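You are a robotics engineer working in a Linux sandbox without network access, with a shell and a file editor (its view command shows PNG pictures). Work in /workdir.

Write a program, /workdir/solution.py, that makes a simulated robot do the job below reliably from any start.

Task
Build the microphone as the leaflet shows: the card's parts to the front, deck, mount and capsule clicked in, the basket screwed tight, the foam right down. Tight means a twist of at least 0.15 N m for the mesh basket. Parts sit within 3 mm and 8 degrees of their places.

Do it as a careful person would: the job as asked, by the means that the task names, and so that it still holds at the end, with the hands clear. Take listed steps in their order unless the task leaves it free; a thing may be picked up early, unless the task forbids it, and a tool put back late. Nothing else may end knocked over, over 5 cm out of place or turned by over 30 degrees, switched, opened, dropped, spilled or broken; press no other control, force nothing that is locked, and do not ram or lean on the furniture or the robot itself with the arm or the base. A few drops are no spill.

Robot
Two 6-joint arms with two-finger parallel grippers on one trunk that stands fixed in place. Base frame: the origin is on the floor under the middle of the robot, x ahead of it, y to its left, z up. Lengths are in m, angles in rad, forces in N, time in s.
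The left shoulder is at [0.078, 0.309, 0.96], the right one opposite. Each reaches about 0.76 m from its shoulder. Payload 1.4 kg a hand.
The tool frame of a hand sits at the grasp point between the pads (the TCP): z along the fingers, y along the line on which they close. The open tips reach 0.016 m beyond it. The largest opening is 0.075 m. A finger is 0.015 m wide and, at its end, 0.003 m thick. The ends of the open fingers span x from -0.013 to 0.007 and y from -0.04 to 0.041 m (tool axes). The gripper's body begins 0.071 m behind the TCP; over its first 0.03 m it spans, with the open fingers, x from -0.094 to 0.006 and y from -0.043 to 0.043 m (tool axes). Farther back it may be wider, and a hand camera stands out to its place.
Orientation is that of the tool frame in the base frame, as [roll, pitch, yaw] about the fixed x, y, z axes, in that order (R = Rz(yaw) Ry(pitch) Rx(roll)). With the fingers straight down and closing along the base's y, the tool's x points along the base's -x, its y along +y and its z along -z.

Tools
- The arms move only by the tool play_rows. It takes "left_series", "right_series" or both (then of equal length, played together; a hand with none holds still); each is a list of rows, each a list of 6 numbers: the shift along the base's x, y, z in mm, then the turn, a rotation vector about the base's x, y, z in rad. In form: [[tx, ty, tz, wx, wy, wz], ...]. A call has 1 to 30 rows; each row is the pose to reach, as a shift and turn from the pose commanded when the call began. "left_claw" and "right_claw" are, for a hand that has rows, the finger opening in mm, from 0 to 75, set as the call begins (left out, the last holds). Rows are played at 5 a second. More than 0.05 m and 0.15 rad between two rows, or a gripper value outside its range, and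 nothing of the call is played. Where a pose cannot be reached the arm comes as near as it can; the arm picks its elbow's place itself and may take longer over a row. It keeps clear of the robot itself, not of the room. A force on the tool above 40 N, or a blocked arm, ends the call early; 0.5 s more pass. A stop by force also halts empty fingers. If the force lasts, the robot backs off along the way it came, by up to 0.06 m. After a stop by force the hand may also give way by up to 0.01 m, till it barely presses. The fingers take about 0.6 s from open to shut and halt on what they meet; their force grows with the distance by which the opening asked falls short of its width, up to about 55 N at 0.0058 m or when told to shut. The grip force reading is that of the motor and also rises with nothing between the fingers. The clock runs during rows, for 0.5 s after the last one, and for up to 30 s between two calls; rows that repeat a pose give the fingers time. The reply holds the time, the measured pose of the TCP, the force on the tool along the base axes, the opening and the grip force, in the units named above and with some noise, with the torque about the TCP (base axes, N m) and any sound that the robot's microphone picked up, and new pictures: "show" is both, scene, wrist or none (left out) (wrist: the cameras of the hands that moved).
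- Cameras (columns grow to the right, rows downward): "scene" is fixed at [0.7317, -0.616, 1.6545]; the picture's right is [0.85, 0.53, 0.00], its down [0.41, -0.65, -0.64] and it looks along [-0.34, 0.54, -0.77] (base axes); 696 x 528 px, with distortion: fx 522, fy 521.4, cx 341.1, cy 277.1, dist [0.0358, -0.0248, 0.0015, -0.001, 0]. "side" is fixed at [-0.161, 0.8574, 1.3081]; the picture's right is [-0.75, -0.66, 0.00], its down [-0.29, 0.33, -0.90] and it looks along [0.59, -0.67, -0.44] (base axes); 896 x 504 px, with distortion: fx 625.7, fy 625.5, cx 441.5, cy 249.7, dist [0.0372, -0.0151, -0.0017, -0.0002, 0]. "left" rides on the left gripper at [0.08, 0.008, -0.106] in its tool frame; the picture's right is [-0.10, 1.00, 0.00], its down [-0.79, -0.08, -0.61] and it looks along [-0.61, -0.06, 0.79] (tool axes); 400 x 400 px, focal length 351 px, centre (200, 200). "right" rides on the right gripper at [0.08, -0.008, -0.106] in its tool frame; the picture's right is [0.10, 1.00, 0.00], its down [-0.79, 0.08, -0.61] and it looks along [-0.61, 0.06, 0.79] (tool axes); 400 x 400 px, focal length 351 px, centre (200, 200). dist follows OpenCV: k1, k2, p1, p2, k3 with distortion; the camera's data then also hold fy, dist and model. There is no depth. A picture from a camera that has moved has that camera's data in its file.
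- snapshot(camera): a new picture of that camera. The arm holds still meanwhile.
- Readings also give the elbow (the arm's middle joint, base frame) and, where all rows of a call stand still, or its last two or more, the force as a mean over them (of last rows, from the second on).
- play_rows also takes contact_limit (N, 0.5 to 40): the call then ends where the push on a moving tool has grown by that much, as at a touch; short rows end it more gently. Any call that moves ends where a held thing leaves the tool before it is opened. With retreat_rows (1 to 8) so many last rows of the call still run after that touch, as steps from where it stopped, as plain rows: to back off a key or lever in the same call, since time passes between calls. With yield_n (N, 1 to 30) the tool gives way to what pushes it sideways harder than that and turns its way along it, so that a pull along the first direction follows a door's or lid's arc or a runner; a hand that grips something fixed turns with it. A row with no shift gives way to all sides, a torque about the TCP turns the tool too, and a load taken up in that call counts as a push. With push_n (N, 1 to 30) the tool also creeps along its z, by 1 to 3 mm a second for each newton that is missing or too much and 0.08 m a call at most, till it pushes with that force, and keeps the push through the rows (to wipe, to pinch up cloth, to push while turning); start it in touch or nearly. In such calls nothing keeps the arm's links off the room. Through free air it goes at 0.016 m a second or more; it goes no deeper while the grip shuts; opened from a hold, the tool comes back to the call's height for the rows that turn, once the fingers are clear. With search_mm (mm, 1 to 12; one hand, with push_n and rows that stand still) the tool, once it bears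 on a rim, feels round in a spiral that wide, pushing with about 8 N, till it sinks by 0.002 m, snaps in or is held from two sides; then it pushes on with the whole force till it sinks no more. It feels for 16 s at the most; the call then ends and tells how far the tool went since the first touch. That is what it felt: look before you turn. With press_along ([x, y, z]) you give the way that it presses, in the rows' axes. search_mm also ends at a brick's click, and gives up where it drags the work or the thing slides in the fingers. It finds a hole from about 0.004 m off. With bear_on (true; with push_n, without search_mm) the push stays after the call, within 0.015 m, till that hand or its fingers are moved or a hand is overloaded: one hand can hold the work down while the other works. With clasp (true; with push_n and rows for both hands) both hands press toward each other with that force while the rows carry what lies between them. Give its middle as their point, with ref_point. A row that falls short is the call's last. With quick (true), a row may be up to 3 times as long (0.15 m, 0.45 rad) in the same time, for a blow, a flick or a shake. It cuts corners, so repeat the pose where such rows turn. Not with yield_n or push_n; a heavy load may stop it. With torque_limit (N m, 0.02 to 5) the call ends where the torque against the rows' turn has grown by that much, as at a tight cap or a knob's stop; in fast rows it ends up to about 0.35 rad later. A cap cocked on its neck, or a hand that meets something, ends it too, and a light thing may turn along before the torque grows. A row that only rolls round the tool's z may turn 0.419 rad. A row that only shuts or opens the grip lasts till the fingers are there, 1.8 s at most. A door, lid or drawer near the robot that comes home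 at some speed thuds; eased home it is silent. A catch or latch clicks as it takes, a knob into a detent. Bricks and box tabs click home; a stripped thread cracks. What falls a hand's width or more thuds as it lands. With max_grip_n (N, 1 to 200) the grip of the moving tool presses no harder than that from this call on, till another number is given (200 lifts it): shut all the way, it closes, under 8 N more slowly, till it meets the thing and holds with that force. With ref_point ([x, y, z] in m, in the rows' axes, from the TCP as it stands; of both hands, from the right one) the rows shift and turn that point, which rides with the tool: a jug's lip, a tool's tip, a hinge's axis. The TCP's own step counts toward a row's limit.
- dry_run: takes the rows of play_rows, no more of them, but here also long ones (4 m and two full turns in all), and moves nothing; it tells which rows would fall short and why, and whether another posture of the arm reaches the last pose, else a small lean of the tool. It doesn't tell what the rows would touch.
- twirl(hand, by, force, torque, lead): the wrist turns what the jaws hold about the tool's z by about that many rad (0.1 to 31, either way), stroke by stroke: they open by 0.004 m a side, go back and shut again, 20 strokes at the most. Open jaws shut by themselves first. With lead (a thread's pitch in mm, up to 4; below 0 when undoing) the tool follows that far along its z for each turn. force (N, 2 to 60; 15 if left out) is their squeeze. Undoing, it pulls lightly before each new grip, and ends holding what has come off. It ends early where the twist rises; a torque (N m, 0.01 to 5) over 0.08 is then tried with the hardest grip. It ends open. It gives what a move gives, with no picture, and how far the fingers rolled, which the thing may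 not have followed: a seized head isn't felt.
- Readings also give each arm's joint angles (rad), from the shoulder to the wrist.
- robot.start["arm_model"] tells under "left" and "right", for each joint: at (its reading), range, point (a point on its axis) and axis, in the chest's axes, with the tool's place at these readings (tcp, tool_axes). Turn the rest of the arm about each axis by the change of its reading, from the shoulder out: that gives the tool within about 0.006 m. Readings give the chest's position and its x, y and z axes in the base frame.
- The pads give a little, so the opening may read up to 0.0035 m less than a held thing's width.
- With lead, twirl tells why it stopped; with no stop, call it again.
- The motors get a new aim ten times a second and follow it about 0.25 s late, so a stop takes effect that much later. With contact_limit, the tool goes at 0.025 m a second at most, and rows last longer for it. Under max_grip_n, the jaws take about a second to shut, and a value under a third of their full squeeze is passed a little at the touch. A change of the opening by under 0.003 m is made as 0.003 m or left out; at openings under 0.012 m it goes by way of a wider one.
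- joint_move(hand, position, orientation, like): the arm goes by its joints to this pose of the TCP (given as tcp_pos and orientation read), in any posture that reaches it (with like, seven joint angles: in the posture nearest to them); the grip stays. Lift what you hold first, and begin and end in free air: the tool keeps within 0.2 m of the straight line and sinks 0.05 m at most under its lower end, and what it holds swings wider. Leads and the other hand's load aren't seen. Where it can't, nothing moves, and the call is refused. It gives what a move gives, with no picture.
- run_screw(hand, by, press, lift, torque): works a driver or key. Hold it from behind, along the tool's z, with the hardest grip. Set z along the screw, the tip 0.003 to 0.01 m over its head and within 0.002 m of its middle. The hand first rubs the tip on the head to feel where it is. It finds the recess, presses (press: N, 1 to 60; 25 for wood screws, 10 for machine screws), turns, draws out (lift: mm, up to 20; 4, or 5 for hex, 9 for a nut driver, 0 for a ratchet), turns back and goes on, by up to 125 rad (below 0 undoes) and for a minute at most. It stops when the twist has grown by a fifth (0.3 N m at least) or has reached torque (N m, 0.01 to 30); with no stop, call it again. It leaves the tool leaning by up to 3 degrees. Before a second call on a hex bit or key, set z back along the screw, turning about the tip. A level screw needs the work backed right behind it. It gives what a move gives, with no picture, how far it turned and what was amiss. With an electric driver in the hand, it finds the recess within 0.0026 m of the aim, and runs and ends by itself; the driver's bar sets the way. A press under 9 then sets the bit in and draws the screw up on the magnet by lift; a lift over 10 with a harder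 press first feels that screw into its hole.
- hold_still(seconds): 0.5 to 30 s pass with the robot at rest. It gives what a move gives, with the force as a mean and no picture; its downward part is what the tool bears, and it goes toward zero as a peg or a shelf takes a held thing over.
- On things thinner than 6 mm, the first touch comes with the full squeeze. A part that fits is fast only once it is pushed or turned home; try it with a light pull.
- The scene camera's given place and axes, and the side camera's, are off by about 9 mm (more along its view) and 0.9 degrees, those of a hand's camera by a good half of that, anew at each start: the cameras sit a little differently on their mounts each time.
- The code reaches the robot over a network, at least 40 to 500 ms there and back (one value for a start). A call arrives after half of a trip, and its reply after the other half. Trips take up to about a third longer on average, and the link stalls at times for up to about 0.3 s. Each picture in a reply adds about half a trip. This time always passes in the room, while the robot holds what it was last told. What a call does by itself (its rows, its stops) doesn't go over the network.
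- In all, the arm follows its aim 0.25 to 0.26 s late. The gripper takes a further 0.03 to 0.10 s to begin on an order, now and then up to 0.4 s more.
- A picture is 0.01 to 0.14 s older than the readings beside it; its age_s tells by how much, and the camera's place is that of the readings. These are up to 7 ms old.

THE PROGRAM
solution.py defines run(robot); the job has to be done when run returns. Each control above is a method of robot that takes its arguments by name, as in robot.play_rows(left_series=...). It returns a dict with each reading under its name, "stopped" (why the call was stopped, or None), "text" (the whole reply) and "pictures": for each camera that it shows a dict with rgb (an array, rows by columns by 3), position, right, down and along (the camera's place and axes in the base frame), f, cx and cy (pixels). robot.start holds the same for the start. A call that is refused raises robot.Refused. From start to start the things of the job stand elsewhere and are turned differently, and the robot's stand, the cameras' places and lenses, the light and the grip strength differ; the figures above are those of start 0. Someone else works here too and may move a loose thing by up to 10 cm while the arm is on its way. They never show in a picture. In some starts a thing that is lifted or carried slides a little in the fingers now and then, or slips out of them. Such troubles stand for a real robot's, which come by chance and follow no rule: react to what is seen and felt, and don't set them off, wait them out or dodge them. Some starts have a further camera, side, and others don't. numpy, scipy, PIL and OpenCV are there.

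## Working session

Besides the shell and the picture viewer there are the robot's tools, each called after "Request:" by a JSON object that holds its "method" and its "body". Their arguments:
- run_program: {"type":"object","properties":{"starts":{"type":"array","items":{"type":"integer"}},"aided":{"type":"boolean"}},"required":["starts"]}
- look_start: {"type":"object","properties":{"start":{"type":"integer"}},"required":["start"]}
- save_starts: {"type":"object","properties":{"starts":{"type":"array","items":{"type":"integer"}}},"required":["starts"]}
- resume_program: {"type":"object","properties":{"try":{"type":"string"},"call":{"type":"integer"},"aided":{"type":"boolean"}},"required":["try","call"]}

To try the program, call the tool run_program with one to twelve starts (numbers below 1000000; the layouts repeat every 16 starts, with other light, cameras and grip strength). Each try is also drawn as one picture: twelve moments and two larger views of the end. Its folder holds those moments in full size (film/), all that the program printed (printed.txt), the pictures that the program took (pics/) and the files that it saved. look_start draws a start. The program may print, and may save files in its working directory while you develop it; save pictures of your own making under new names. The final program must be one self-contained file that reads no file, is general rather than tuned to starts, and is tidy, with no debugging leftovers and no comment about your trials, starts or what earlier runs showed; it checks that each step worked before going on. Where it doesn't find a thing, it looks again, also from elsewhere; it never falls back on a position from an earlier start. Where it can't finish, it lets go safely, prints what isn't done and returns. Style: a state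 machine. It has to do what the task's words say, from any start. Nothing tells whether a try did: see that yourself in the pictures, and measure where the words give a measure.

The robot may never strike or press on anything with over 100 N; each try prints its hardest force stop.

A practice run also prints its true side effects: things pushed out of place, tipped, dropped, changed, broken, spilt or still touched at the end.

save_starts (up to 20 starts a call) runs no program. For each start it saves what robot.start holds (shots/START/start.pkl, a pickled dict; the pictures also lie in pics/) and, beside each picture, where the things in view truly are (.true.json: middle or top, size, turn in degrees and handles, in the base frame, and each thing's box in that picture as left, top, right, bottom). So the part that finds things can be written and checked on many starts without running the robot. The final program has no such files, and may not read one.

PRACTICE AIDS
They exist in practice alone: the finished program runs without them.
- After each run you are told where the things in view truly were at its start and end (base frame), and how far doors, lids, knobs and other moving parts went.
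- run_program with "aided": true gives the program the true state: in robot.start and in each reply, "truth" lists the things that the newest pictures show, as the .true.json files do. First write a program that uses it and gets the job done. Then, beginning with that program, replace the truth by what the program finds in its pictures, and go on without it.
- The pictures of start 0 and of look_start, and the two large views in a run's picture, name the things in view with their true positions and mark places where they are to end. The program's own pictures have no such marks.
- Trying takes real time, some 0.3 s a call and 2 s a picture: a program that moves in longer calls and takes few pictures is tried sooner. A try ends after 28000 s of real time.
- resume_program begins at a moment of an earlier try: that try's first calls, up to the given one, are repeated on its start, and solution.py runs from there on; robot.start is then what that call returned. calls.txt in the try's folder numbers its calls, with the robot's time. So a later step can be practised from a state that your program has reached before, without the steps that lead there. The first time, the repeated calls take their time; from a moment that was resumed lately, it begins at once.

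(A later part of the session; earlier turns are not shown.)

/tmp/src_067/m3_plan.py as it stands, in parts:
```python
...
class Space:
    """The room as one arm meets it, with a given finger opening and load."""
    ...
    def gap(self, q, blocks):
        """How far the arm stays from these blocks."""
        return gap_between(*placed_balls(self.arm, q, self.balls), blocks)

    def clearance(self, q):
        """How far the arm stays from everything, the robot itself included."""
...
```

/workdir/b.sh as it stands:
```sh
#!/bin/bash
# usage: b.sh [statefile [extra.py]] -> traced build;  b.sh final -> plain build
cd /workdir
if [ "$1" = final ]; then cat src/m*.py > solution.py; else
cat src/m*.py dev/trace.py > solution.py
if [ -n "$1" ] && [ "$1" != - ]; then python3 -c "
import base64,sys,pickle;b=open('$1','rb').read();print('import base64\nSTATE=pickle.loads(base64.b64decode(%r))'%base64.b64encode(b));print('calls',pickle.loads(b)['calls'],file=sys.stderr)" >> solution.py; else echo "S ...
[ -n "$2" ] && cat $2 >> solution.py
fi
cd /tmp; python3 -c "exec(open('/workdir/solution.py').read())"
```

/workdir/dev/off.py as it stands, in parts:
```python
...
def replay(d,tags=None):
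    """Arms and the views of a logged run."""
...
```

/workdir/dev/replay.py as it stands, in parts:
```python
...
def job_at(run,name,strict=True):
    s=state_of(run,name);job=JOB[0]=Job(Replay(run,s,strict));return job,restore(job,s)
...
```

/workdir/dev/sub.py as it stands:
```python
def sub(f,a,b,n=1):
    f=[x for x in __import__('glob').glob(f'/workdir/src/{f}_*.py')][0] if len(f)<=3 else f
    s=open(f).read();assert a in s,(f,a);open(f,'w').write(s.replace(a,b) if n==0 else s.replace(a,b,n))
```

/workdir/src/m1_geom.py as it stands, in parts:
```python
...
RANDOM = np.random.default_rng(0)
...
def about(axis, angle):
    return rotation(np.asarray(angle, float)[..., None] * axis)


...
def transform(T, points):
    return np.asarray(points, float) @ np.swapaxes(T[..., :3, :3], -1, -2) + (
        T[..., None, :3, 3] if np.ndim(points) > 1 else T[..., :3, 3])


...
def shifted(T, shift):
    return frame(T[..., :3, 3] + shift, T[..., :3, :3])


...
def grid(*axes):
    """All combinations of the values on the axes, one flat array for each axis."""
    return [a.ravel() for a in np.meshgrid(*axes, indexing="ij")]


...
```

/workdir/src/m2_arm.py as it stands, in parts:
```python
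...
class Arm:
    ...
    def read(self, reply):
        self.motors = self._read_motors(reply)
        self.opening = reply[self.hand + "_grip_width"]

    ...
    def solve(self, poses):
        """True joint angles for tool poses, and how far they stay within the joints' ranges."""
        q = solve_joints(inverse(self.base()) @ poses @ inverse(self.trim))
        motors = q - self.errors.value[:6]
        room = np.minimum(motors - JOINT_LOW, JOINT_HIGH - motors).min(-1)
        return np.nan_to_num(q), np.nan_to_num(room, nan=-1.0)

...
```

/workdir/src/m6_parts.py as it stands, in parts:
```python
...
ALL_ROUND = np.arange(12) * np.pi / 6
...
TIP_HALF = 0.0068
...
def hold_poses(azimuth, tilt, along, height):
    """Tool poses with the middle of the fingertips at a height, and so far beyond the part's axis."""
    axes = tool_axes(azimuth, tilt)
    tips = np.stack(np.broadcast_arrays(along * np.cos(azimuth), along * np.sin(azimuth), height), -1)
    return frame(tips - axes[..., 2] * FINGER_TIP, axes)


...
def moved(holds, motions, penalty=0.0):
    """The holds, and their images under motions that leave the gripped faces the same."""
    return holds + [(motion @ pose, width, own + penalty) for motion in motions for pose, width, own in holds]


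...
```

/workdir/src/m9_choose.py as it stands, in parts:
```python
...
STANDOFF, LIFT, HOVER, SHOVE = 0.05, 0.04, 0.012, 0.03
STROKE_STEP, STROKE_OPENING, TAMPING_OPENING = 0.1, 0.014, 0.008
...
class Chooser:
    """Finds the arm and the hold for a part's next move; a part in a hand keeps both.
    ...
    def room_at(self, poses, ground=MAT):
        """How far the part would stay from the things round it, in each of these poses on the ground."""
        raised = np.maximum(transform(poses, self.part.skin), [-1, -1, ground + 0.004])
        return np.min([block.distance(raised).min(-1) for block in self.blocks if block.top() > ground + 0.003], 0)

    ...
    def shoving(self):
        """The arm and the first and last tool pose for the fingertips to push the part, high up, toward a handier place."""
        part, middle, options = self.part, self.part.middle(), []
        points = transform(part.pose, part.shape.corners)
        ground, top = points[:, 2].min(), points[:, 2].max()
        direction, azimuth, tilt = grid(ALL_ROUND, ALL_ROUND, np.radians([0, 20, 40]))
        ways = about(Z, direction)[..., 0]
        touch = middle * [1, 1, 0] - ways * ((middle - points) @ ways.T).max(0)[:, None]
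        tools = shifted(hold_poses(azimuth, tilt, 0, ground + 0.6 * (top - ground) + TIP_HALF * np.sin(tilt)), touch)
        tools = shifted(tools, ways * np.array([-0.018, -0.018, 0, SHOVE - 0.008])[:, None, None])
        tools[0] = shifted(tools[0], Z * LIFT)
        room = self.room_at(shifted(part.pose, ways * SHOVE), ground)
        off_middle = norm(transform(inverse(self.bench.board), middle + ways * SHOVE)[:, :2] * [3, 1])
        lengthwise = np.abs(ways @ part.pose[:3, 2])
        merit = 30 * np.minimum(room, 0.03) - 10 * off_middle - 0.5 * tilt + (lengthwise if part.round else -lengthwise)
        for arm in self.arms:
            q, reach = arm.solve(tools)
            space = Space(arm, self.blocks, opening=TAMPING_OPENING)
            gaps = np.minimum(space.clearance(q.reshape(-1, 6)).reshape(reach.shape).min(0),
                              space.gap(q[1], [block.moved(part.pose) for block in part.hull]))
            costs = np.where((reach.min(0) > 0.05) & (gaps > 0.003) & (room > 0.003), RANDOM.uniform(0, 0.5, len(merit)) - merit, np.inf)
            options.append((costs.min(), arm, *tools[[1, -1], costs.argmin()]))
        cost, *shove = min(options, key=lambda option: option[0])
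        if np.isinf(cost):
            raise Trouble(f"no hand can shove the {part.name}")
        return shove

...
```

```bash
cd /workdir && ls runs | tail -8 && ls runs/069_start173 | grep -E "state" | tail -32 | tr '\n' ' ' && cat dev/replay.py && sed -n 1,200p src/m9_choose.py
```

```text
067_start146
068_start99
069_start162
069_start163
069_start164
069_start166
069_start167
069_start173
c0470_choose.state c0470_recover.state c0470_shove.state c0473_locate.state c0483_choose.state c0483_recover.state c0483_shove.state c0485_locate.state c0495_choose.state c0495_recover.state c0495_shove.state c0497_locate.state c0509_choose.state c0509_recover.state c0509_shove.state c0511_locate.state c0542_choose.state c0542_recover.state c0542_shove.state c0544_locate.state c0554_choose.state c0554_recover.state c0554_shove.state c0556_locate.state c0566_choose.state c0566_recover.state c0566_shove.state c0568_locate.state c0580_choose.state c0580_give_up.state c0580_shove.state c0582_finish.state """usage: replay.py RUN [STATEFILE]: feeds a logged run's replies to the current code (as long as its calls are the same)."""
import glob,pickle,sys,os
for _f in sorted(glob.glob('/workdir/src/m*.py')): exec(compile(open(_f).read(),_f,'exec'))
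os.makedirs('/tmp/rp',exist_ok=True);os.chdir('/tmp/rp')
exec(compile(open('/workdir/dev/trace.py').read(),'trace','exec'))
class Diverged(BaseException): pass
class Replay:
    class Refused(Exception): pass
    def __init__(s,run,state=None,strict=True):
        s.d=pickle.load(open(f'/workdir/runs/{run}/log.pkl','rb'));s.n=0 if state is None else state['calls']-s.d['base'];s.strict=strict
        s.start=s.d['log'][s.n-1]['reply'] if s.n else s.d['start']
    def __getattr__(s,name):
        def f(**k):
            if s.n>=len(s.d['log']): raise Diverged('end')
            l=s.d['log'][s.n];s.n+=1
            if l['name']!=name or set(k)!=set(l['args']) or s.strict and any(np.shape(k[x])!=np.shape(l['args'][x]) for x in k): raise Diverged(s.n+s.d['base'])
            return l['reply']
        return f
def state_of(run,name): return pickle.load(open(glob.glob(f'/workdir/runs/{run}/c{name}*.state')[0],'rb'))
def job_at(run,name,strict=True):
    s=state_of(run,name);job=JOB[0]=Job(Replay(run,s,strict));return job,restore(job,s)
def play(job,state):
    try: job.run(state)
    except Diverged as e: print('diverged',e)
if __name__=='__main__' and len(sys.argv)>1 and sys.argv[0].endswith('replay.py'):
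    if len(sys.argv)>2: play(*job_at(sys.argv[1],sys.argv[2]))
    else: JOB[0]=Job(Replay(sys.argv[1]));play(JOB[0],State.SURVEY)
    print(open('/tmp/rp/trace.txt').read())


# ----------------------------------------------------------------------------- choosing holds

LOOKING_OPENING, SPARE_OPENING, RELEASE_OPENING = 0.018, 0.007, 0.008
STANDOFF, LIFT, HOVER, SHOVE = 0.05, 0.04, 0.012, 0.03
STROKE_STEP, STROKE_OPENING, TAMPING_OPENING = 0.1, 0.014, 0.008


def backed_off(tools, distance):
    """Tool poses drawn away from a part, half upward and half backward."""
    return shifted(tools, unit(Z - tools[..., :3, 2]) * distance)


def lean(tools):
    """How far the fingers point away from straight down."""
    return np.arccos(np.clip(-tools[..., 2, 2], -1, 1))


def facing_for(card):
    """The foot's yaw at which the card goes in with the side toward the robot that a hand can now get at."""
    return np.copysign(np.pi / 2, card.pose[:3, 1] @ (Z - X / 2))


class Transfer(NamedTuple):
    """An arm, a hold on a part, and where the part goes with it: to a goal on the mat, or else home.

    The hold is given for the part after one of its turns. With through it can press the part right in;
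    with sliding it does not lift the part.
    """
    cost: float
    arm: Arm
    hold: np.ndarray
    width: float
    goal: np.ndarray = None
    turn: np.ndarray = np.eye(4)
    through: bool = False
    sliding: bool = False


def cheapest(moves):
    return min((move for move in moves if np.isfinite(move.cost)), key=lambda move: move.cost, default=None)


class Chooser:
    """Finds the arm and the hold for a part's next move; a part in a hand keeps both.

    With daring it uses up so many of the safety margins round the things and at the ends of the joints' ranges.
    With sliding it finds short moves over the mat, for a part that is too heavy to carry so far out.
    """

    def __init__(self, bench, part, daring=0, sliding=False):
        self.bench, self.part, self.blocks, self.sliding = bench, part, bench.blocks([part]), sliding
        self.bystanders = bench.bystanders(part)
        self.holder = bench.holder(part)
        self.arms, self.holds = list(bench.rig.arms.values()), part.holds
        self.least_gap = (-0.003 if self.holder else 0.0008) - 0.0025 * daring
        self.least_room = (0.02 if self.holder else 0.08) / (1 + daring)
        if self.holder:
            self.arms = [self.holder]
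            self.holds = Holds(inverse(self.holder.grip)[None], np.array([self.holder.opening]), np.zeros(1))

    def _rate(self, arm, stages, wanted):
        """What it costs to pass through the stages, each a table of tool poses by hold with the fingers' play."""
        solved = [arm.solve(tools) for tools, _ in stages]
        room = np.min([room for _, room in solved], 0)
        failures = self.bench.failures_near(arm, stages[0][0])
        usable = wanted & (room > self.least_room) & (failures < 3)
        gap, berth = np.full((2, *room.shape), 0.02)
        for (q, _), (_, play) in zip(solved, stages):
            for width in np.unique(self.holds.widths):
                rows = usable & (self.holds.widths == width)
                if rows.any():
                    space = Space(arm, self.blocks, opening=min(width + play, WIDE_OPEN))
                    gap[rows] = np.minimum(gap[rows], space.clearance(q[rows]))
                    rows &= gap > self.least_gap
                    berth[rows] = np.minimum(berth[rows], space.gap(q[rows], self.bystanders))
            usable &= gap > self.least_gap
        cramp = 0.002 / (np.maximum(gap, 0) + 0.002) - 2000 * np.minimum(gap, 0) + 0.01 / np.maximum(berth, 0.001)
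        return np.where(usable, 0.12 / np.maximum(room, 0.02) + cramp + 4 * failures, np.inf)

    def _give(self, arm, tools, force):
        """How far the arm gives under a force along the part's axis, as a share of what the robot puts up with."""
        if not force:
            return np.zeros(tools.shape[:-2])
        return force * compliance(arm.solve(tools)[0], inverse(self.holds.poses)[:, :3, 3]) / MOST_GIVE

    def resting(self, arm, poses, wanted=True):
        """Costs of taking the part up from these poses, or of putting it down there, by pose and hold."""
        tools = poses[:, None] @ self.holds.poses
        stages = [(tools, SPARE_OPENING), (backed_off(tools, 0.012), SPARE_OPENING),
                  (backed_off(tools, 0.028), SPARE_OPENING), (backed_off(tools, STANDOFF), LOOKING_OPENING),
                  (shifted(tools, Z * LIFT * (not self.sliding)), 0)]
        give = self._give(arm, tools, (0.8 if self.sliding else HOISTING) * self.part.weight)
        return self._rate(arm, stages, wanted & (give < 1)) + self.holds.penalties + 0.5 * (1 + tools[..., 2, 2]) + 2 * give ** 2

    def taking(self, arm):
        return np.zeros(1) if self.holder else self.resting(arm, self.part.pose[None])[0]

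    def homing(self, arm, turns, wanted=True):
        """Costs of bringing the part to its home, by turn and hold, and which of them can press it right in."""
        part = self.part
        tools = (part.home() @ turns)[:, None] @ self.holds.poses
        upright = wanted & ((turns[:, None] @ self.holds.poses)[..., 2, 3] > part.shape.centre[2] - 0.014)
        give, costs = self._give(arm, tools, part.click), []
        for rise, allowed in ((0, upright & (lean(tools) < (0.55 if part.click else 0.75))), (part.engaged, upright)):
            low = shifted(tools, Z * rise)
            stages = [(low, 0), (low, RELEASE_OPENING), (backed_off(low, 0.04), RELEASE_OPENING),
                      (shifted(tools, Z * (part.mouths[0] + HOVER)), 0)]
            costs.append(self._rate(arm, stages, allowed) + 1.5 * np.minimum(lean(tools), 0.8) ** 2)
        through = np.isfinite(costs[0])
        return np.where(through, costs[0] + 1.5 * give ** 2, costs[1] + 5), through

    def straight_home(self, turns=None):
        turns, moves = self.part.turns if turns is None else turns, []
        for arm in self.arms:
            taking = self.taking(arm)
            costs, through = self.homing(arm, turns, np.isfinite(taking))
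            turn, hold = np.unravel_index((costs + taking).argmin(), costs.shape)
            moves.append(Transfer(costs[turn, hold] + taking[hold], arm, turns[turn] @ self.holds.poses[hold],
                                  self.holds.widths[hold], None, turns[turn], through[turn, hold]))
        return cheapest(moves)

    def to_one_of(self, poses, costs):
        """The cheapest way to put the part down in one of these poses, which have costs of their own."""
        moves = []
        for arm in self.arms if len(poses) else ():
            taking = self.taking(arm)
            total = self.resting(arm, poses, np.isfinite(taking) & np.isfinite(costs)[:, None]) + taking + costs[:, None]
            goal, hold = np.unravel_index(total.argmin(), total.shape)
            moves.append(Transfer(total[goal, hold], arm, self.holds.poses[hold], self.holds.widths[hold], poses[goal],
                                  sliding=self.sliding))
        return cheapest(moves)

    def room_at(self, poses, ground=MAT):
        """How far the part would stay from the things round it, in each of these poses on the ground."""
        raised = np.maximum(transform(poses, self.part.skin), [-1, -1, ground + 0.004])
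        return np.min([block.distance(raised).min(-1) for block in self.blocks if block.top() > ground + 0.003], 0)

    def spots(self):
        """The part's ways of lying, each at a few places on the mat that are well apart and have room for it."""
        x, y = grid(np.linspace(-0.06, 0.06, 5), np.linspace(-0.24, 0.24, 25))
        places = frame(transform(self.bench.board, np.c_[x, y, 0 * x]))
        chosen = []
        for attitude in attitudes(self.part, self.part.rests):
            options = places @ attitude
            corners = transform(inverse(self.bench.board) @ options, self.part.skin)
            merit = np.minimum(self.room_at(options), 0.04) - 0.1 * norm(places[:, :2, 3] - (0.35, 0))
            merit[(self.room_at(options) < 0.012) | (np.abs(corners[..., :2]) > MAT_HALF).any((1, 2))] = -np.inf
            for _ in range(8):
                if np.isfinite(merit.max()):
                    chosen.append(options[merit.argmax()])
                    merit[norm(options[:, :3, 3] - chosen[-1][:3, 3]) < 0.05] = -np.inf
        return np.reshape(chosen, (-1, 4, 4))

    def by_way_of_the_mat(self):
        """A move to a pose on the mat from which the part can go straight home, or else to a new one that is nearer to such."""
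        def remoteness(others):
            return 15 * cdist(poses[:, :3, 3], others[:, :3, 3]) + 4 * cdist(poses[:, :3, 2], others[:, :3, 2])

        part, poses = self.part, self.spots()
        if not part.round:
            poses = (poses[:, None] @ part.turns).reshape(-1, 4, 4)
        onward = np.full(len(poses), np.inf)
        for arm in self.arms if len(poses) else ():
            homing = self.homing(arm, part.turns)[0].min(0)
            onward = np.minimum(onward, (self.resting(arm, poses, np.isfinite(homing)) + homing).min(1))
        detour = 30 + remoteness(poses[np.isfinite(onward)]).min(1, initial=12)
        detour[remoteness(np.array([part.pose, *part.earlier_poses])).min(1) < 1.3] = np.inf
        return self.to_one_of(poses, np.minimum(onward, detour) + 2.0 * (poses[:, 2, 2] > 0.9) * (part.shape is MOUNT))

    def putting_down(self):
        """A move of the held part to a near place on the mat."""
        poses = (self.spots()[:, None] @ self.part.turns).reshape(-1, 4, 4)
        return self.to_one_of(poses, 5 * norm(poses[:, :3, 3] - self.holder.pose()[:3, 3]))

    def next_move(self):
        return self.straight_home() or self.by_way_of_the_mat()

    def tamping(self):
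        """The arm and the tool pose that have the fingertips' front edges on the middle of the part's top."""
        part, options = self.part, []
        azimuth, tilt = grid(ALL_ROUND if part.round else ACROSS_WIDTH, np.radians(np.arange(15, 61, 5)))
        top = part.shape.corners[:, 2].max()
        tools = part.pose @ hold_poses(azimuth, tilt, TIP_HALF * np.cos(tilt), top + TIP_HALF * np.sin(tilt))
        for arm in self.arms:
            q, room = arm.solve(shifted(tools, Z * np.array([0.03, 0, -part.rise()])[:, None, None]))
            gaps = Space(arm, self.blocks, opening=TAMPING_OPENING).clearance(q.reshape(-1, 6)).reshape(room.shape)
            costs = np.where((room.min(0) > 0.05) & (gaps.min(0) > 0.001), tilt + 0.05 / room.min(0), np.inf)
            options.append((costs.min(), arm, tools[costs.argmin()]))
        cost, arm, tool = min(options, key=lambda option: option[0])
        if np.isinf(cost):
            raise Trouble(f"no hand can push the {part.name}")
        return arm, tool

    def shoving(self):
        """The arm and the first and last tool pose for the fingertips to push the part, high up, toward a handier place."""
        part, middle, options = self.part, self.part.middle(), []
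        points = transform(part.pose, part.shape.corners)
        ground, top = points[:, 2].min(), points[:, 2].max()
```

```bash
cd /workdir && cat src/md_job.py
```

```text
# ----------------------------------------------------------------------------- the job

MOST_TROUBLES, MOST_MOVES, MOST_MISSES, MOST_PUSHES, MOST_DARING = 12, 16, 2, 4, 2
MOST_SITES, MOST_FOOT_MOVES = 3, 7
SEATED = 0.0022


class State(enum.Enum):
    SURVEY = "survey"
    LOCATE = "locate"
    CHOOSE = "choose"
    PLACE_FOOT = "place_foot"
    TAKE = "take"
    SLIDE = "slide"
    SET_DOWN = "set_down"
    SHOVE = "shove"
    INSERT = "insert"
    CHECK = "check"
    PUSH_HOME = "push_home"
    TIGHTEN = "tighten"
    NEXT_PART = "next_part"
    RECOVER = "recover"
    FINISH = "finish"
    GIVE_UP = "give_up"


class Job:
    """The state machine. Each state is a method that does one step, checks it and returns the next state."""

    def __init__(self, robot):
        self.robot, self.rig = robot, Rig(robot)
        self.bench = Bench(self.rig)
        self.hands = Hands(self.bench)
        self.scout, self.fitter = Scout(self.hands), Fitter(self.hands)
        self.screwer = Screwer(self.fitter, next(part for part in self.bench.parts if part.shape is BASKET))
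        self.to_do = list(self.bench.parts)
        self.site = self.move = self.aim = None
        self.sites, self.counts = 0, collections.Counter()

    @property
    def part(self):
        return self.to_do[0]

    def run(self, state=State.SURVEY):
        while state:
            try:
                state = getattr(self, state.value)()
            except (Trouble, self.robot.Refused) as trouble:
                print(f"{state.value}: {trouble}")
                state = self.after(state, trouble)
        print(self.outcome())

    def outcome(self):
        if self.to_do:
            return "Not done: " + ", ".join(part.name for part in self.to_do) + "."
        if self.bench.open_clips(self.bench.parts[-1]) > 0:
            return "Not done: all parts are on, but a clip has come open."
        return "The microphone is built."

    def after(self, state, trouble):
        """The state that deals with a trouble."""
        if isinstance(trouble, Lost):
            self.bench.lose(trouble.part)
        elif state in (State.TAKE, State.SLIDE, State.SET_DOWN, State.INSERT):
            self.bench.failures.append((self.move.arm.hand, self.aim))
            self.counts["misses"] += 1
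            if state is State.TAKE and not self.move.arm.held:
                self.bench.lose(self.part)
        self.counts["troubles"] += 1
        if state in (State.FINISH, State.GIVE_UP):
            return state if self.counts["troubles"] < MOST_TROUBLES + 3 else None
        return State.RECOVER if self.counts["troubles"] <= MOST_TROUBLES else State.GIVE_UP

    def survey(self):
        for arm in self.rig.arms.values():
            self.rig.synchronise(arm)
        self.bench.lost = self.scout.survey()
        return State.LOCATE

    def locate(self):
        for part in list(self.bench.lost):
            self.scout.locate(part)
            self.bench.lost.remove(part)
        return State.CHOOSE

    def choosers(self):
        """Ever more daring choosers of the part's next move."""
        return (Chooser(self.bench, self.part, daring) for daring in range(MOST_DARING + 1))

    def choose(self):
        part, bench = self.part, self.bench
        held = bench.holder(part)
        if part is bench.foot:
            return State.PLACE_FOOT
        if not held and part.is_guided():
            return State.CHECK
        bench.built = bench.beneath(part)
        if not held and part.shape is CARD and facing_for(part) * heading(self.site[:2, 0]) < 0 and self.sites < MOST_SITES:
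            self.to_do.insert(0, bench.foot)
            self.site, self.counts["moves"] = None, 0
            return State.PLACE_FOOT
        if not held and part.ends and abs(part.pose[2, 2]) < 0.7:
            self.scout.tell_ends(part)
        self.counts["moves"] += 1
        onward = self.counts["moves"] <= MOST_MOVES and not (held and self.counts["misses"] >= MOST_MISSES)
        for chooser in self.choosers():
            self.move = onward and chooser.next_move() or held and chooser.putting_down()
            if self.move:
                return State.TAKE
        if not held and self.counts["troubles"] and onward:
            return State.SHOVE
        if not held:
            bench.lose(part)
        raise Trouble(f"no hand has a way to move the {part.name}")

    def place_foot(self):
        foot, bench = self.part, self.bench
        held = bench.holder(foot)
        if self.site is None:
            self.site, self.sites = Chooser(bench, foot).building_site(), self.sites + 1
        self.counts["moves"] += 1
        onward = self.counts["moves"] <= MOST_FOOT_MOVES
        for chooser in self.choosers() if held else (Chooser(bench, foot), Chooser(bench, foot, sliding=True)):
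            self.move = onward and chooser.toward(self.site) or held and chooser.putting_down()
            if self.move:
                return State.TAKE
        if held:
            raise Trouble("there is no place to put the foot")
        return State.NEXT_PART

    def take(self):
        arm = self.move.arm
        self.aim = self.part.pose @ inverse(self.move.turn) @ self.move.hold
        if arm.held:
            arm.grip = arm.grip @ inverse(self.move.turn)
        else:
            self.hands.take(self.part, self.move)
            self.counts["misses"] = 0
            if self.move.sliding:
                return State.SLIDE
            self.hands.lift(arm)
        return State.INSERT if self.move.goal is None else State.SET_DOWN

    def slide(self):
        self.hands.slide(self.move.arm, self.move.goal)
        return State.CHOOSE

    def set_down(self):
        self.aim = self.move.goal @ self.move.hold
        self.hands.put(self.move.arm, self.move.goal)
        return State.CHOOSE

    def shove(self):
        try:
            self.hands.shove(self.part)
        finally:
            self.bench.lose(self.part)
        self.bench.failures.clear()
        return State.RECOVER

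    def insert(self):
        self.aim = self.part.home() @ self.move.hold
        self.fitter.insert(self.move.arm, self.move.through)
        return State.CHECK

    def check(self):
        part = self.part
        self.fitter.measure(part, self.scout.face(part))
        if part not in self.bench.built:
            self.bench.built.append(part)
        clipped = self.bench.open_clips(part) <= 0
        if part.shape is BASKET and not (self.counts["tight"] and clipped):
            return State.TIGHTEN if part.rise() < part.engaged + SEATED else State.PUSH_HOME
        return State.NEXT_PART if part.rise() < SEATED and (clipped or not part.click) else State.PUSH_HOME

    def push_home(self):
        part = self.part
        self.counts["pushes"] += 1
        if self.counts["pushes"] > MOST_PUSHES:
            return State.GIVE_UP
        move = Chooser(self.bench, part).straight_home(part.turns[:1]) if part.squeeze else None
        if move:
            self.hands.take(part, move)
            self.fitter.push_home(move.arm)
            self.hands.let_go(move.arm)
        else:
            self.fitter.tamp(part)
        return State.CHECK

    def tighten(self):
        print(f"The basket is tight at about {self.screwer.tighten():.2f} N m.")
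        self.counts["tight"] = 1
        return State.CHECK

    def next_part(self):
        self.to_do.pop(0)
        self.counts.clear()
        self.bench.failures.clear()
        return State.CHOOSE if self.to_do else State.FINISH

    def recover(self):
        for arm in self.rig.arms.values():
            self.hands.come_clear(arm)
        return State.SURVEY if self.bench.foot.pose is None else State.LOCATE

    def finish(self):
        for arm in self.rig.arms.values():
            self.hands.park(arm)

    def give_up(self):
        for arm in self.rig.arms.values():
            self.hands.come_clear(arm)
            if arm.held:
                self.hands.lay_down(arm)
        return State.FINISH


def run(robot):
    Job(robot).run()
```

```bash
cd /workdir && cat > /tmp/sh.py <<'E'
import sys
sys.argv=['x']
exec(open('/workdir/dev/replay.py').read())
job,state=job_at('069_start173','0470_shove')
part=job.part;b=job.bench
np.set_printoptions(precision=3,suppress=True)
print(state,part.name,part.pose,part.middle(),b.foot.pose)
self=Chooser(b,part)
middle=part.middle()
points = transform(part.pose, part.shape.corners)
ground, top = points[:, 2].min(), points[:, 2].max()
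print(ground,top)
direction, azimuth, tilt = grid(ALL_ROUND, ALL_ROUND, np.radians([0, 20, 40]))
ways = about(Z, direction)[..., 0]
touch = middle * [1, 1, 0] - ways * ((middle - points) @ ways.T).max(0)[:, None]
tools = shifted(hold_poses(azimuth, tilt, 0, ground + 0.6 * (top - ground) + TIP_HALF * np.sin(tilt)), touch)
tools = shifted(tools, ways * np.array([-0.018, -0.018, 0, SHOVE - 0.008])[:, None, None])
tools[0] = shifted(tools[0], Z * LIFT)
room = self.room_at(shifted(part.pose, ways * SHOVE), ground)
for arm in self.arms:
    q, reach = arm.solve(tools)
    space = Space(arm, self.blocks, opening=TAMPING_OPENING)
    g1=space.clearance(q.reshape(-1, 6)).reshape(reach.shape).min(0);g2=space.gap(q[1], [block.moved(part.pose) for block in part.hull])
    for d in np.unique(direction):
        k=(direction==d)&(reach.min(0)>.05)
        if k.any(): print(arm.hand,round(np.degrees(d)),'room',room[k].max().round(4),'gap',np.minimum(g1,g2)[k].max().round(4),g1[k].max().round(4))
E
OMP_NUM_THREADS=1 python3 /tmp/sh.py; grep -n "def shove" -A28 src/ma_hands.py; ls runs/069_start173 | grep -v state | head -20
```

```text
State.SHOVE capsule [[ 0.366  0.502 -0.783  0.41 ]
 [-0.212  0.865  0.455 -0.041]
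 [ 0.906 -0.     0.423  0.789]
 [ 0.     0.     0.     1.   ]] [ 0.393 -0.031  0.799] [[ 0.002 -1.     0.003  0.39 ]
 [ 1.     0.002  0.001  0.004]
 [-0.001  0.003  1.     0.769]
 [ 0.     0.     0.     1.   ]]
0.7850328978170507 0.8170160842329357
left 0 room 0.0046 gap -0.0031 -0.0031
left 30 room -0.0075 gap -0.0036 -0.0036
left 60 room -0.0171 gap -0.0169 -0.0169
left 90 room -0.0096 gap -0.0164 -0.0164
left 120 room -0.0132 gap -0.013 -0.013
left 150 room 0.0006 gap -0.0132 -0.0132
left 180 room 0.0157 gap -0.0163 -0.0163
left 210 room 0.0265 gap -0.0175 -0.0175
left 240 room 0.0305 gap -0.019 -0.019
left 270 room 0.0288 gap -0.0201 -0.0201
left 300 room 0.0236 gap -0.0164 -0.0164
left 330 room 0.0153 gap -0.0055 -0.0055
right 0 room 0.0046 gap -0.0036 -0.0036
right 30 room -0.0075 gap -0.0026 -0.0026
right 60 room -0.0171 gap -0.0084 -0.0084
right 90 room -0.0096 gap -0.0076 -0.0076
right 120 room -0.0132 gap -0.0053 -0.0053
right 150 room 0.0006 gap -0.0039 -0.0039
right 180 room 0.0157 gap -0.0036 -0.0036
right 210 room 0.0265 gap -0.0027 -0.0027
right 240 room 0.0305 gap -0.0115 -0.0115
right 270 room 0.0288 gap -0.0201 -0.0201
right 300 room 0.0236 gap -0.0164 -0.0164
right 330 room 0.0153 gap -0.0124 -0.0124
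203:    def shove(self, part):
204-        """Push a part that no hand can take, so that it comes to lie another way."""
205-        arm, first, last = Chooser(self.bench, part).shoving()
206-        self.get_ready(arm, TAMPING_OPENING)
207-        self.reach(arm, shifted(first, Z * LIFT))
208-        self.rig.glide(arm, shifted(first, Z * 0.003), 0.005)
209-        self.rig.settle(arm, first, Z * FINGER_TIP, 0.001, 3)
210-        self.rig.glide(arm, last, 0.003, free=False)
211-        self.withdraw(arm)
212-
213-    def lay_down(self, arm):
214-        """Get rid of the held part at a near place on the mat."""
215-        move = Chooser(self.bench, arm.held).putting_down()
216-        if move is None:
217-            raise Trouble(f"there is no place to put the {arm.held.name}")
218-        self.put(arm, move.goal)
219-
220-    def come_clear(self, arm):
221-        """After a trouble: see what the hand still holds, and raise it from whatever it is near."""
222-        if not arm.burden:
223-            self.rig.relax(arm)
224-        part, shows = arm.held, True
225-        if part:
226-            shows = self.is_gripping(arm) and (part is self.bench.foot or self.find_in_hand(arm))
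227-            part.pose = arm.pose() @ arm.grip
228-            if not self.is_gripping(arm) or not (shows or part.squeeze):
229-                arm.held, arm.burden = None, 0.0
230-                self.bench.lose(part)
231-        if arm.held and part.is_guided():
calls.txt
ex.pkl
ex0038.jpg
ex0057.jpg
ex0060.jpg
ex0089.jpg
ex0097.jpg
ex0103.jpg
ex0107.jpg
ex0135.jpg
ex0155.jpg
ex0159.jpg
ex0169.jpg
ex0179.jpg
ex0182.jpg
ex0200.jpg
ex0210.jpg
ex0222.jpg
ex0232.jpg
ex0235.jpg
```

```bash
cd /workdir && python3 - <<'E'
exec(open('dev/sub.py').read())
sub('m9',"""            costs = np.where((reach.min(0) > 0.05) & (gaps > 0.003) & (room > 0.003), RANDOM.uniform(0, 0.5, len(merit)) - merit, np.inf)
""","""            costs = RANDOM.uniform(0, 0.5, len(merit)) - merit + 500 * np.maximum(0.003 - gaps, 0)
            costs[(reach.min(0) < 0.05) | (gaps < -0.004) | (room < 0.003)] = np.inf
""")
E
cat > /tmp/sh2.py <<'E'
import sys
sys.argv=['x']
exec(open('/workdir/dev/replay.py').read())
job,state=job_at('069_start173','0470_shove')
np.set_printoptions(precision=3,suppress=True)
for i in range(3):
    a,f,l=Chooser(job.bench,job.part).shoving();print(a.hand,f[:3,3],l[:3,3],f[:3,2])
E
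OMP_NUM_THREADS=1 python3 /tmp/sh2.py; ./b.sh runs/069_start173/c0470_shove.state; ls runs/069_start173/film
```

```text
right [ 0.419 -0.016  0.82 ] [ 0.385 -0.036  0.82 ] [ 0.  0. -1.]
left [ 0.355 -0.031  0.82 ] [ 0.395 -0.031  0.82 ] [ 0.  0. -1.]
left [ 0.355 -0.031  0.82 ] [ 0.395 -0.031  0.82 ] [ 0.  0. -1.]
00_0s.png
01_51s.png
02_133s.png
03_196s.png
04_300s.png
05_471s.png
06_662s.png
07_1008s.png
08_1222s.png
09_1437s.png
10_1799s.png
11_2015s.png
calls 470
```

Request:
{"method": "resume_program", "body": {"try": "069_start173", "call": 470, "aided": true}}

```text
start 173: the program ran to its end; ended at 2481 s after 427 calls; force stops 0; side effects: none; picture: runs/070_start173/film.png
truly, at the start (base frame, m): microphone foot middle [0.443, 0.024, 0.833], turned -2.0 degrees; circuit card middle [0.393, 0.122, 0.774], turned -153.0 degrees; body tube middle [0.405, 0.391, 0.785], turned -176.0 degrees; foam hood middle [0.31, -0.168, 0.799], turned 141.0 degrees; capsule deck middle [0.477, 0.26, 0.78], turned -83.0 degrees; capsule mount middle [0.372, 0.265, 0.783], turned -90.0 degrees; microphone capsule middle [0.375, -0.085, 0.794], turned -90.0 degrees; mesh basket middle [0.488, -0.068, 0.792], turned 79.0 degrees; cassette deck power switch middle [0.609, 0.21, 0.835], turned to 0.0 degrees (shut 0.0, open 50.0); cable tester test button middle [0.592, 0.395, 0.807], slid to -0.0 (shut 0.0, open 0.002); microphone kit board middle [0.419, 0.046, 0.779], turned -90.0 degrees; disc writer verify button middle [0.58, -0.353, 0.802], slid to -0.0 (shut 0.0, open 0.002); cassette deck rewind button middle [0.595, 0.135, 0.826], slid to -0.0 (shut 0.0, open 0.002); drum sampler erase button middle [0.585, -0.525, 0.807],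 slid to -0.0 (shut 0.0, open 0.002); cassette deck play button middle [0.595, 0.095, 0.826], slid to -0.0 (shut 0.0, open 0.002); microphone leaflet middle [0.41, 0.62, 0.893], turned -92.0 degrees
truly, at the end (base frame, m): microphone foot middle [0.386, 0.002, 0.833], turned 88.0 degrees; circuit card middle [0.391, 0.001, 0.856], turned 88.0 degrees; body tube middle [0.385, 0.002, 0.857], turned -28.0 degrees; foam hood middle [0.385, 0.002, 0.955], turned -142.0 degrees; capsule deck middle [0.386, 0.002, 0.902], turned -93.0 degrees; capsule mount middle [0.386, 0.002, 0.916], turned -92.0 degrees; microphone capsule middle [0.386, 0.002, 0.944], turned -94.0 degrees; mesh basket middle [0.386, 0.002, 0.942], turned -173.0 degrees; microphone leaflet middle [0.41, 0.62, 0.893], turned -92.0 degrees; disc writer verify button middle [0.58, -0.353, 0.802], slid to -0.0 (shut 0.0, open 0.002); cable tester test button middle [0.592, 0.395, 0.807], slid to -0.0 (shut 0.0, open 0.002); disc writer write button middle [0.58, -0.237, 0.802], slid to -0.0 (shut 0.0, open 0.002); drum sampler erase button middle [0.585, -0.525, 0.807], slid to -0.0 (shut 0.0, open 0.002); cassette deck power switch middle [0.609, 0.21, 0.835], turned to 0.0 degrees (shut 0.0, open 50.0); microphone kit board middle [0.419, 0.045, 0.779], turned -90.0 degrees; drum sampler play button middle [0.615, -0.525, 0.807], slid to -0.0 (shut 0.0, open 0.002)
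truly, parts that move: cassette deck power switch turns from 0 (shut) to 50 (open) degrees: 0 at the start, 0 to 0 on the way, 0 at the end; cable tester test button slides from 0 (shut) to 2 (open) mm: -0 at the start, -0 to -0 on the way, -0 at the end; disc writer verify button slides from 0 (shut) to 2 (open) mm: -0 at the start, -0 to -0 on the way, -0 at the end; cassette deck rewind button slides from 0 (shut) to 2 (open) mm: -0 at the start, -0 to -0 on the way, -0 at the end; drum sampler erase button slides from 0 (shut) to 2 (open) mm: -0 at the start, -0 to -0 on the way, -0 at the end; cassette deck play button slides from 0 (shut) to 2 (open) mm: -0 at the start, -0 to -0 on the way, -0 at the end; cassette deck forward button slides from 0 (shut) to 2 (open) mm: -0 at the start, -0 to -0 on the way, -0 at the end; cassette deck stop button slides from 0 (shut) to 2 (open) mm: -0 at the start, -0 to -0 on the way, -0 at the end
The basket is tight at about 0.48 N m.
The microphone is built.
```

```bash
cd /workdir && ./b.sh final && cp solution.py /tmp/final_071.py && rm -rf /tmp/src_071 && cp -r src /tmp/src_071 && wc -l solution.py && grep -nE "open\(|pickle|truth|import " solution.py; (python3 -m pyflakes solution.py 2>/dev/null || true)
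```

```text
3073 solution.py
6:import collections
7:import contextlib
8:import copy
9:import enum
10:import functools
11:import itertools
12:import re
13:from typing import NamedTuple
15:import cv2
16:import numpy as np
17:from scipy.ndimage import gaussian_filter
18:from scipy.sparse.csgraph import dijkstra
19:from scipy.spatial import ConvexHull
20:from scipy.spatial.distance import cdist
21:from scipy.stats.qmc import Halton
```

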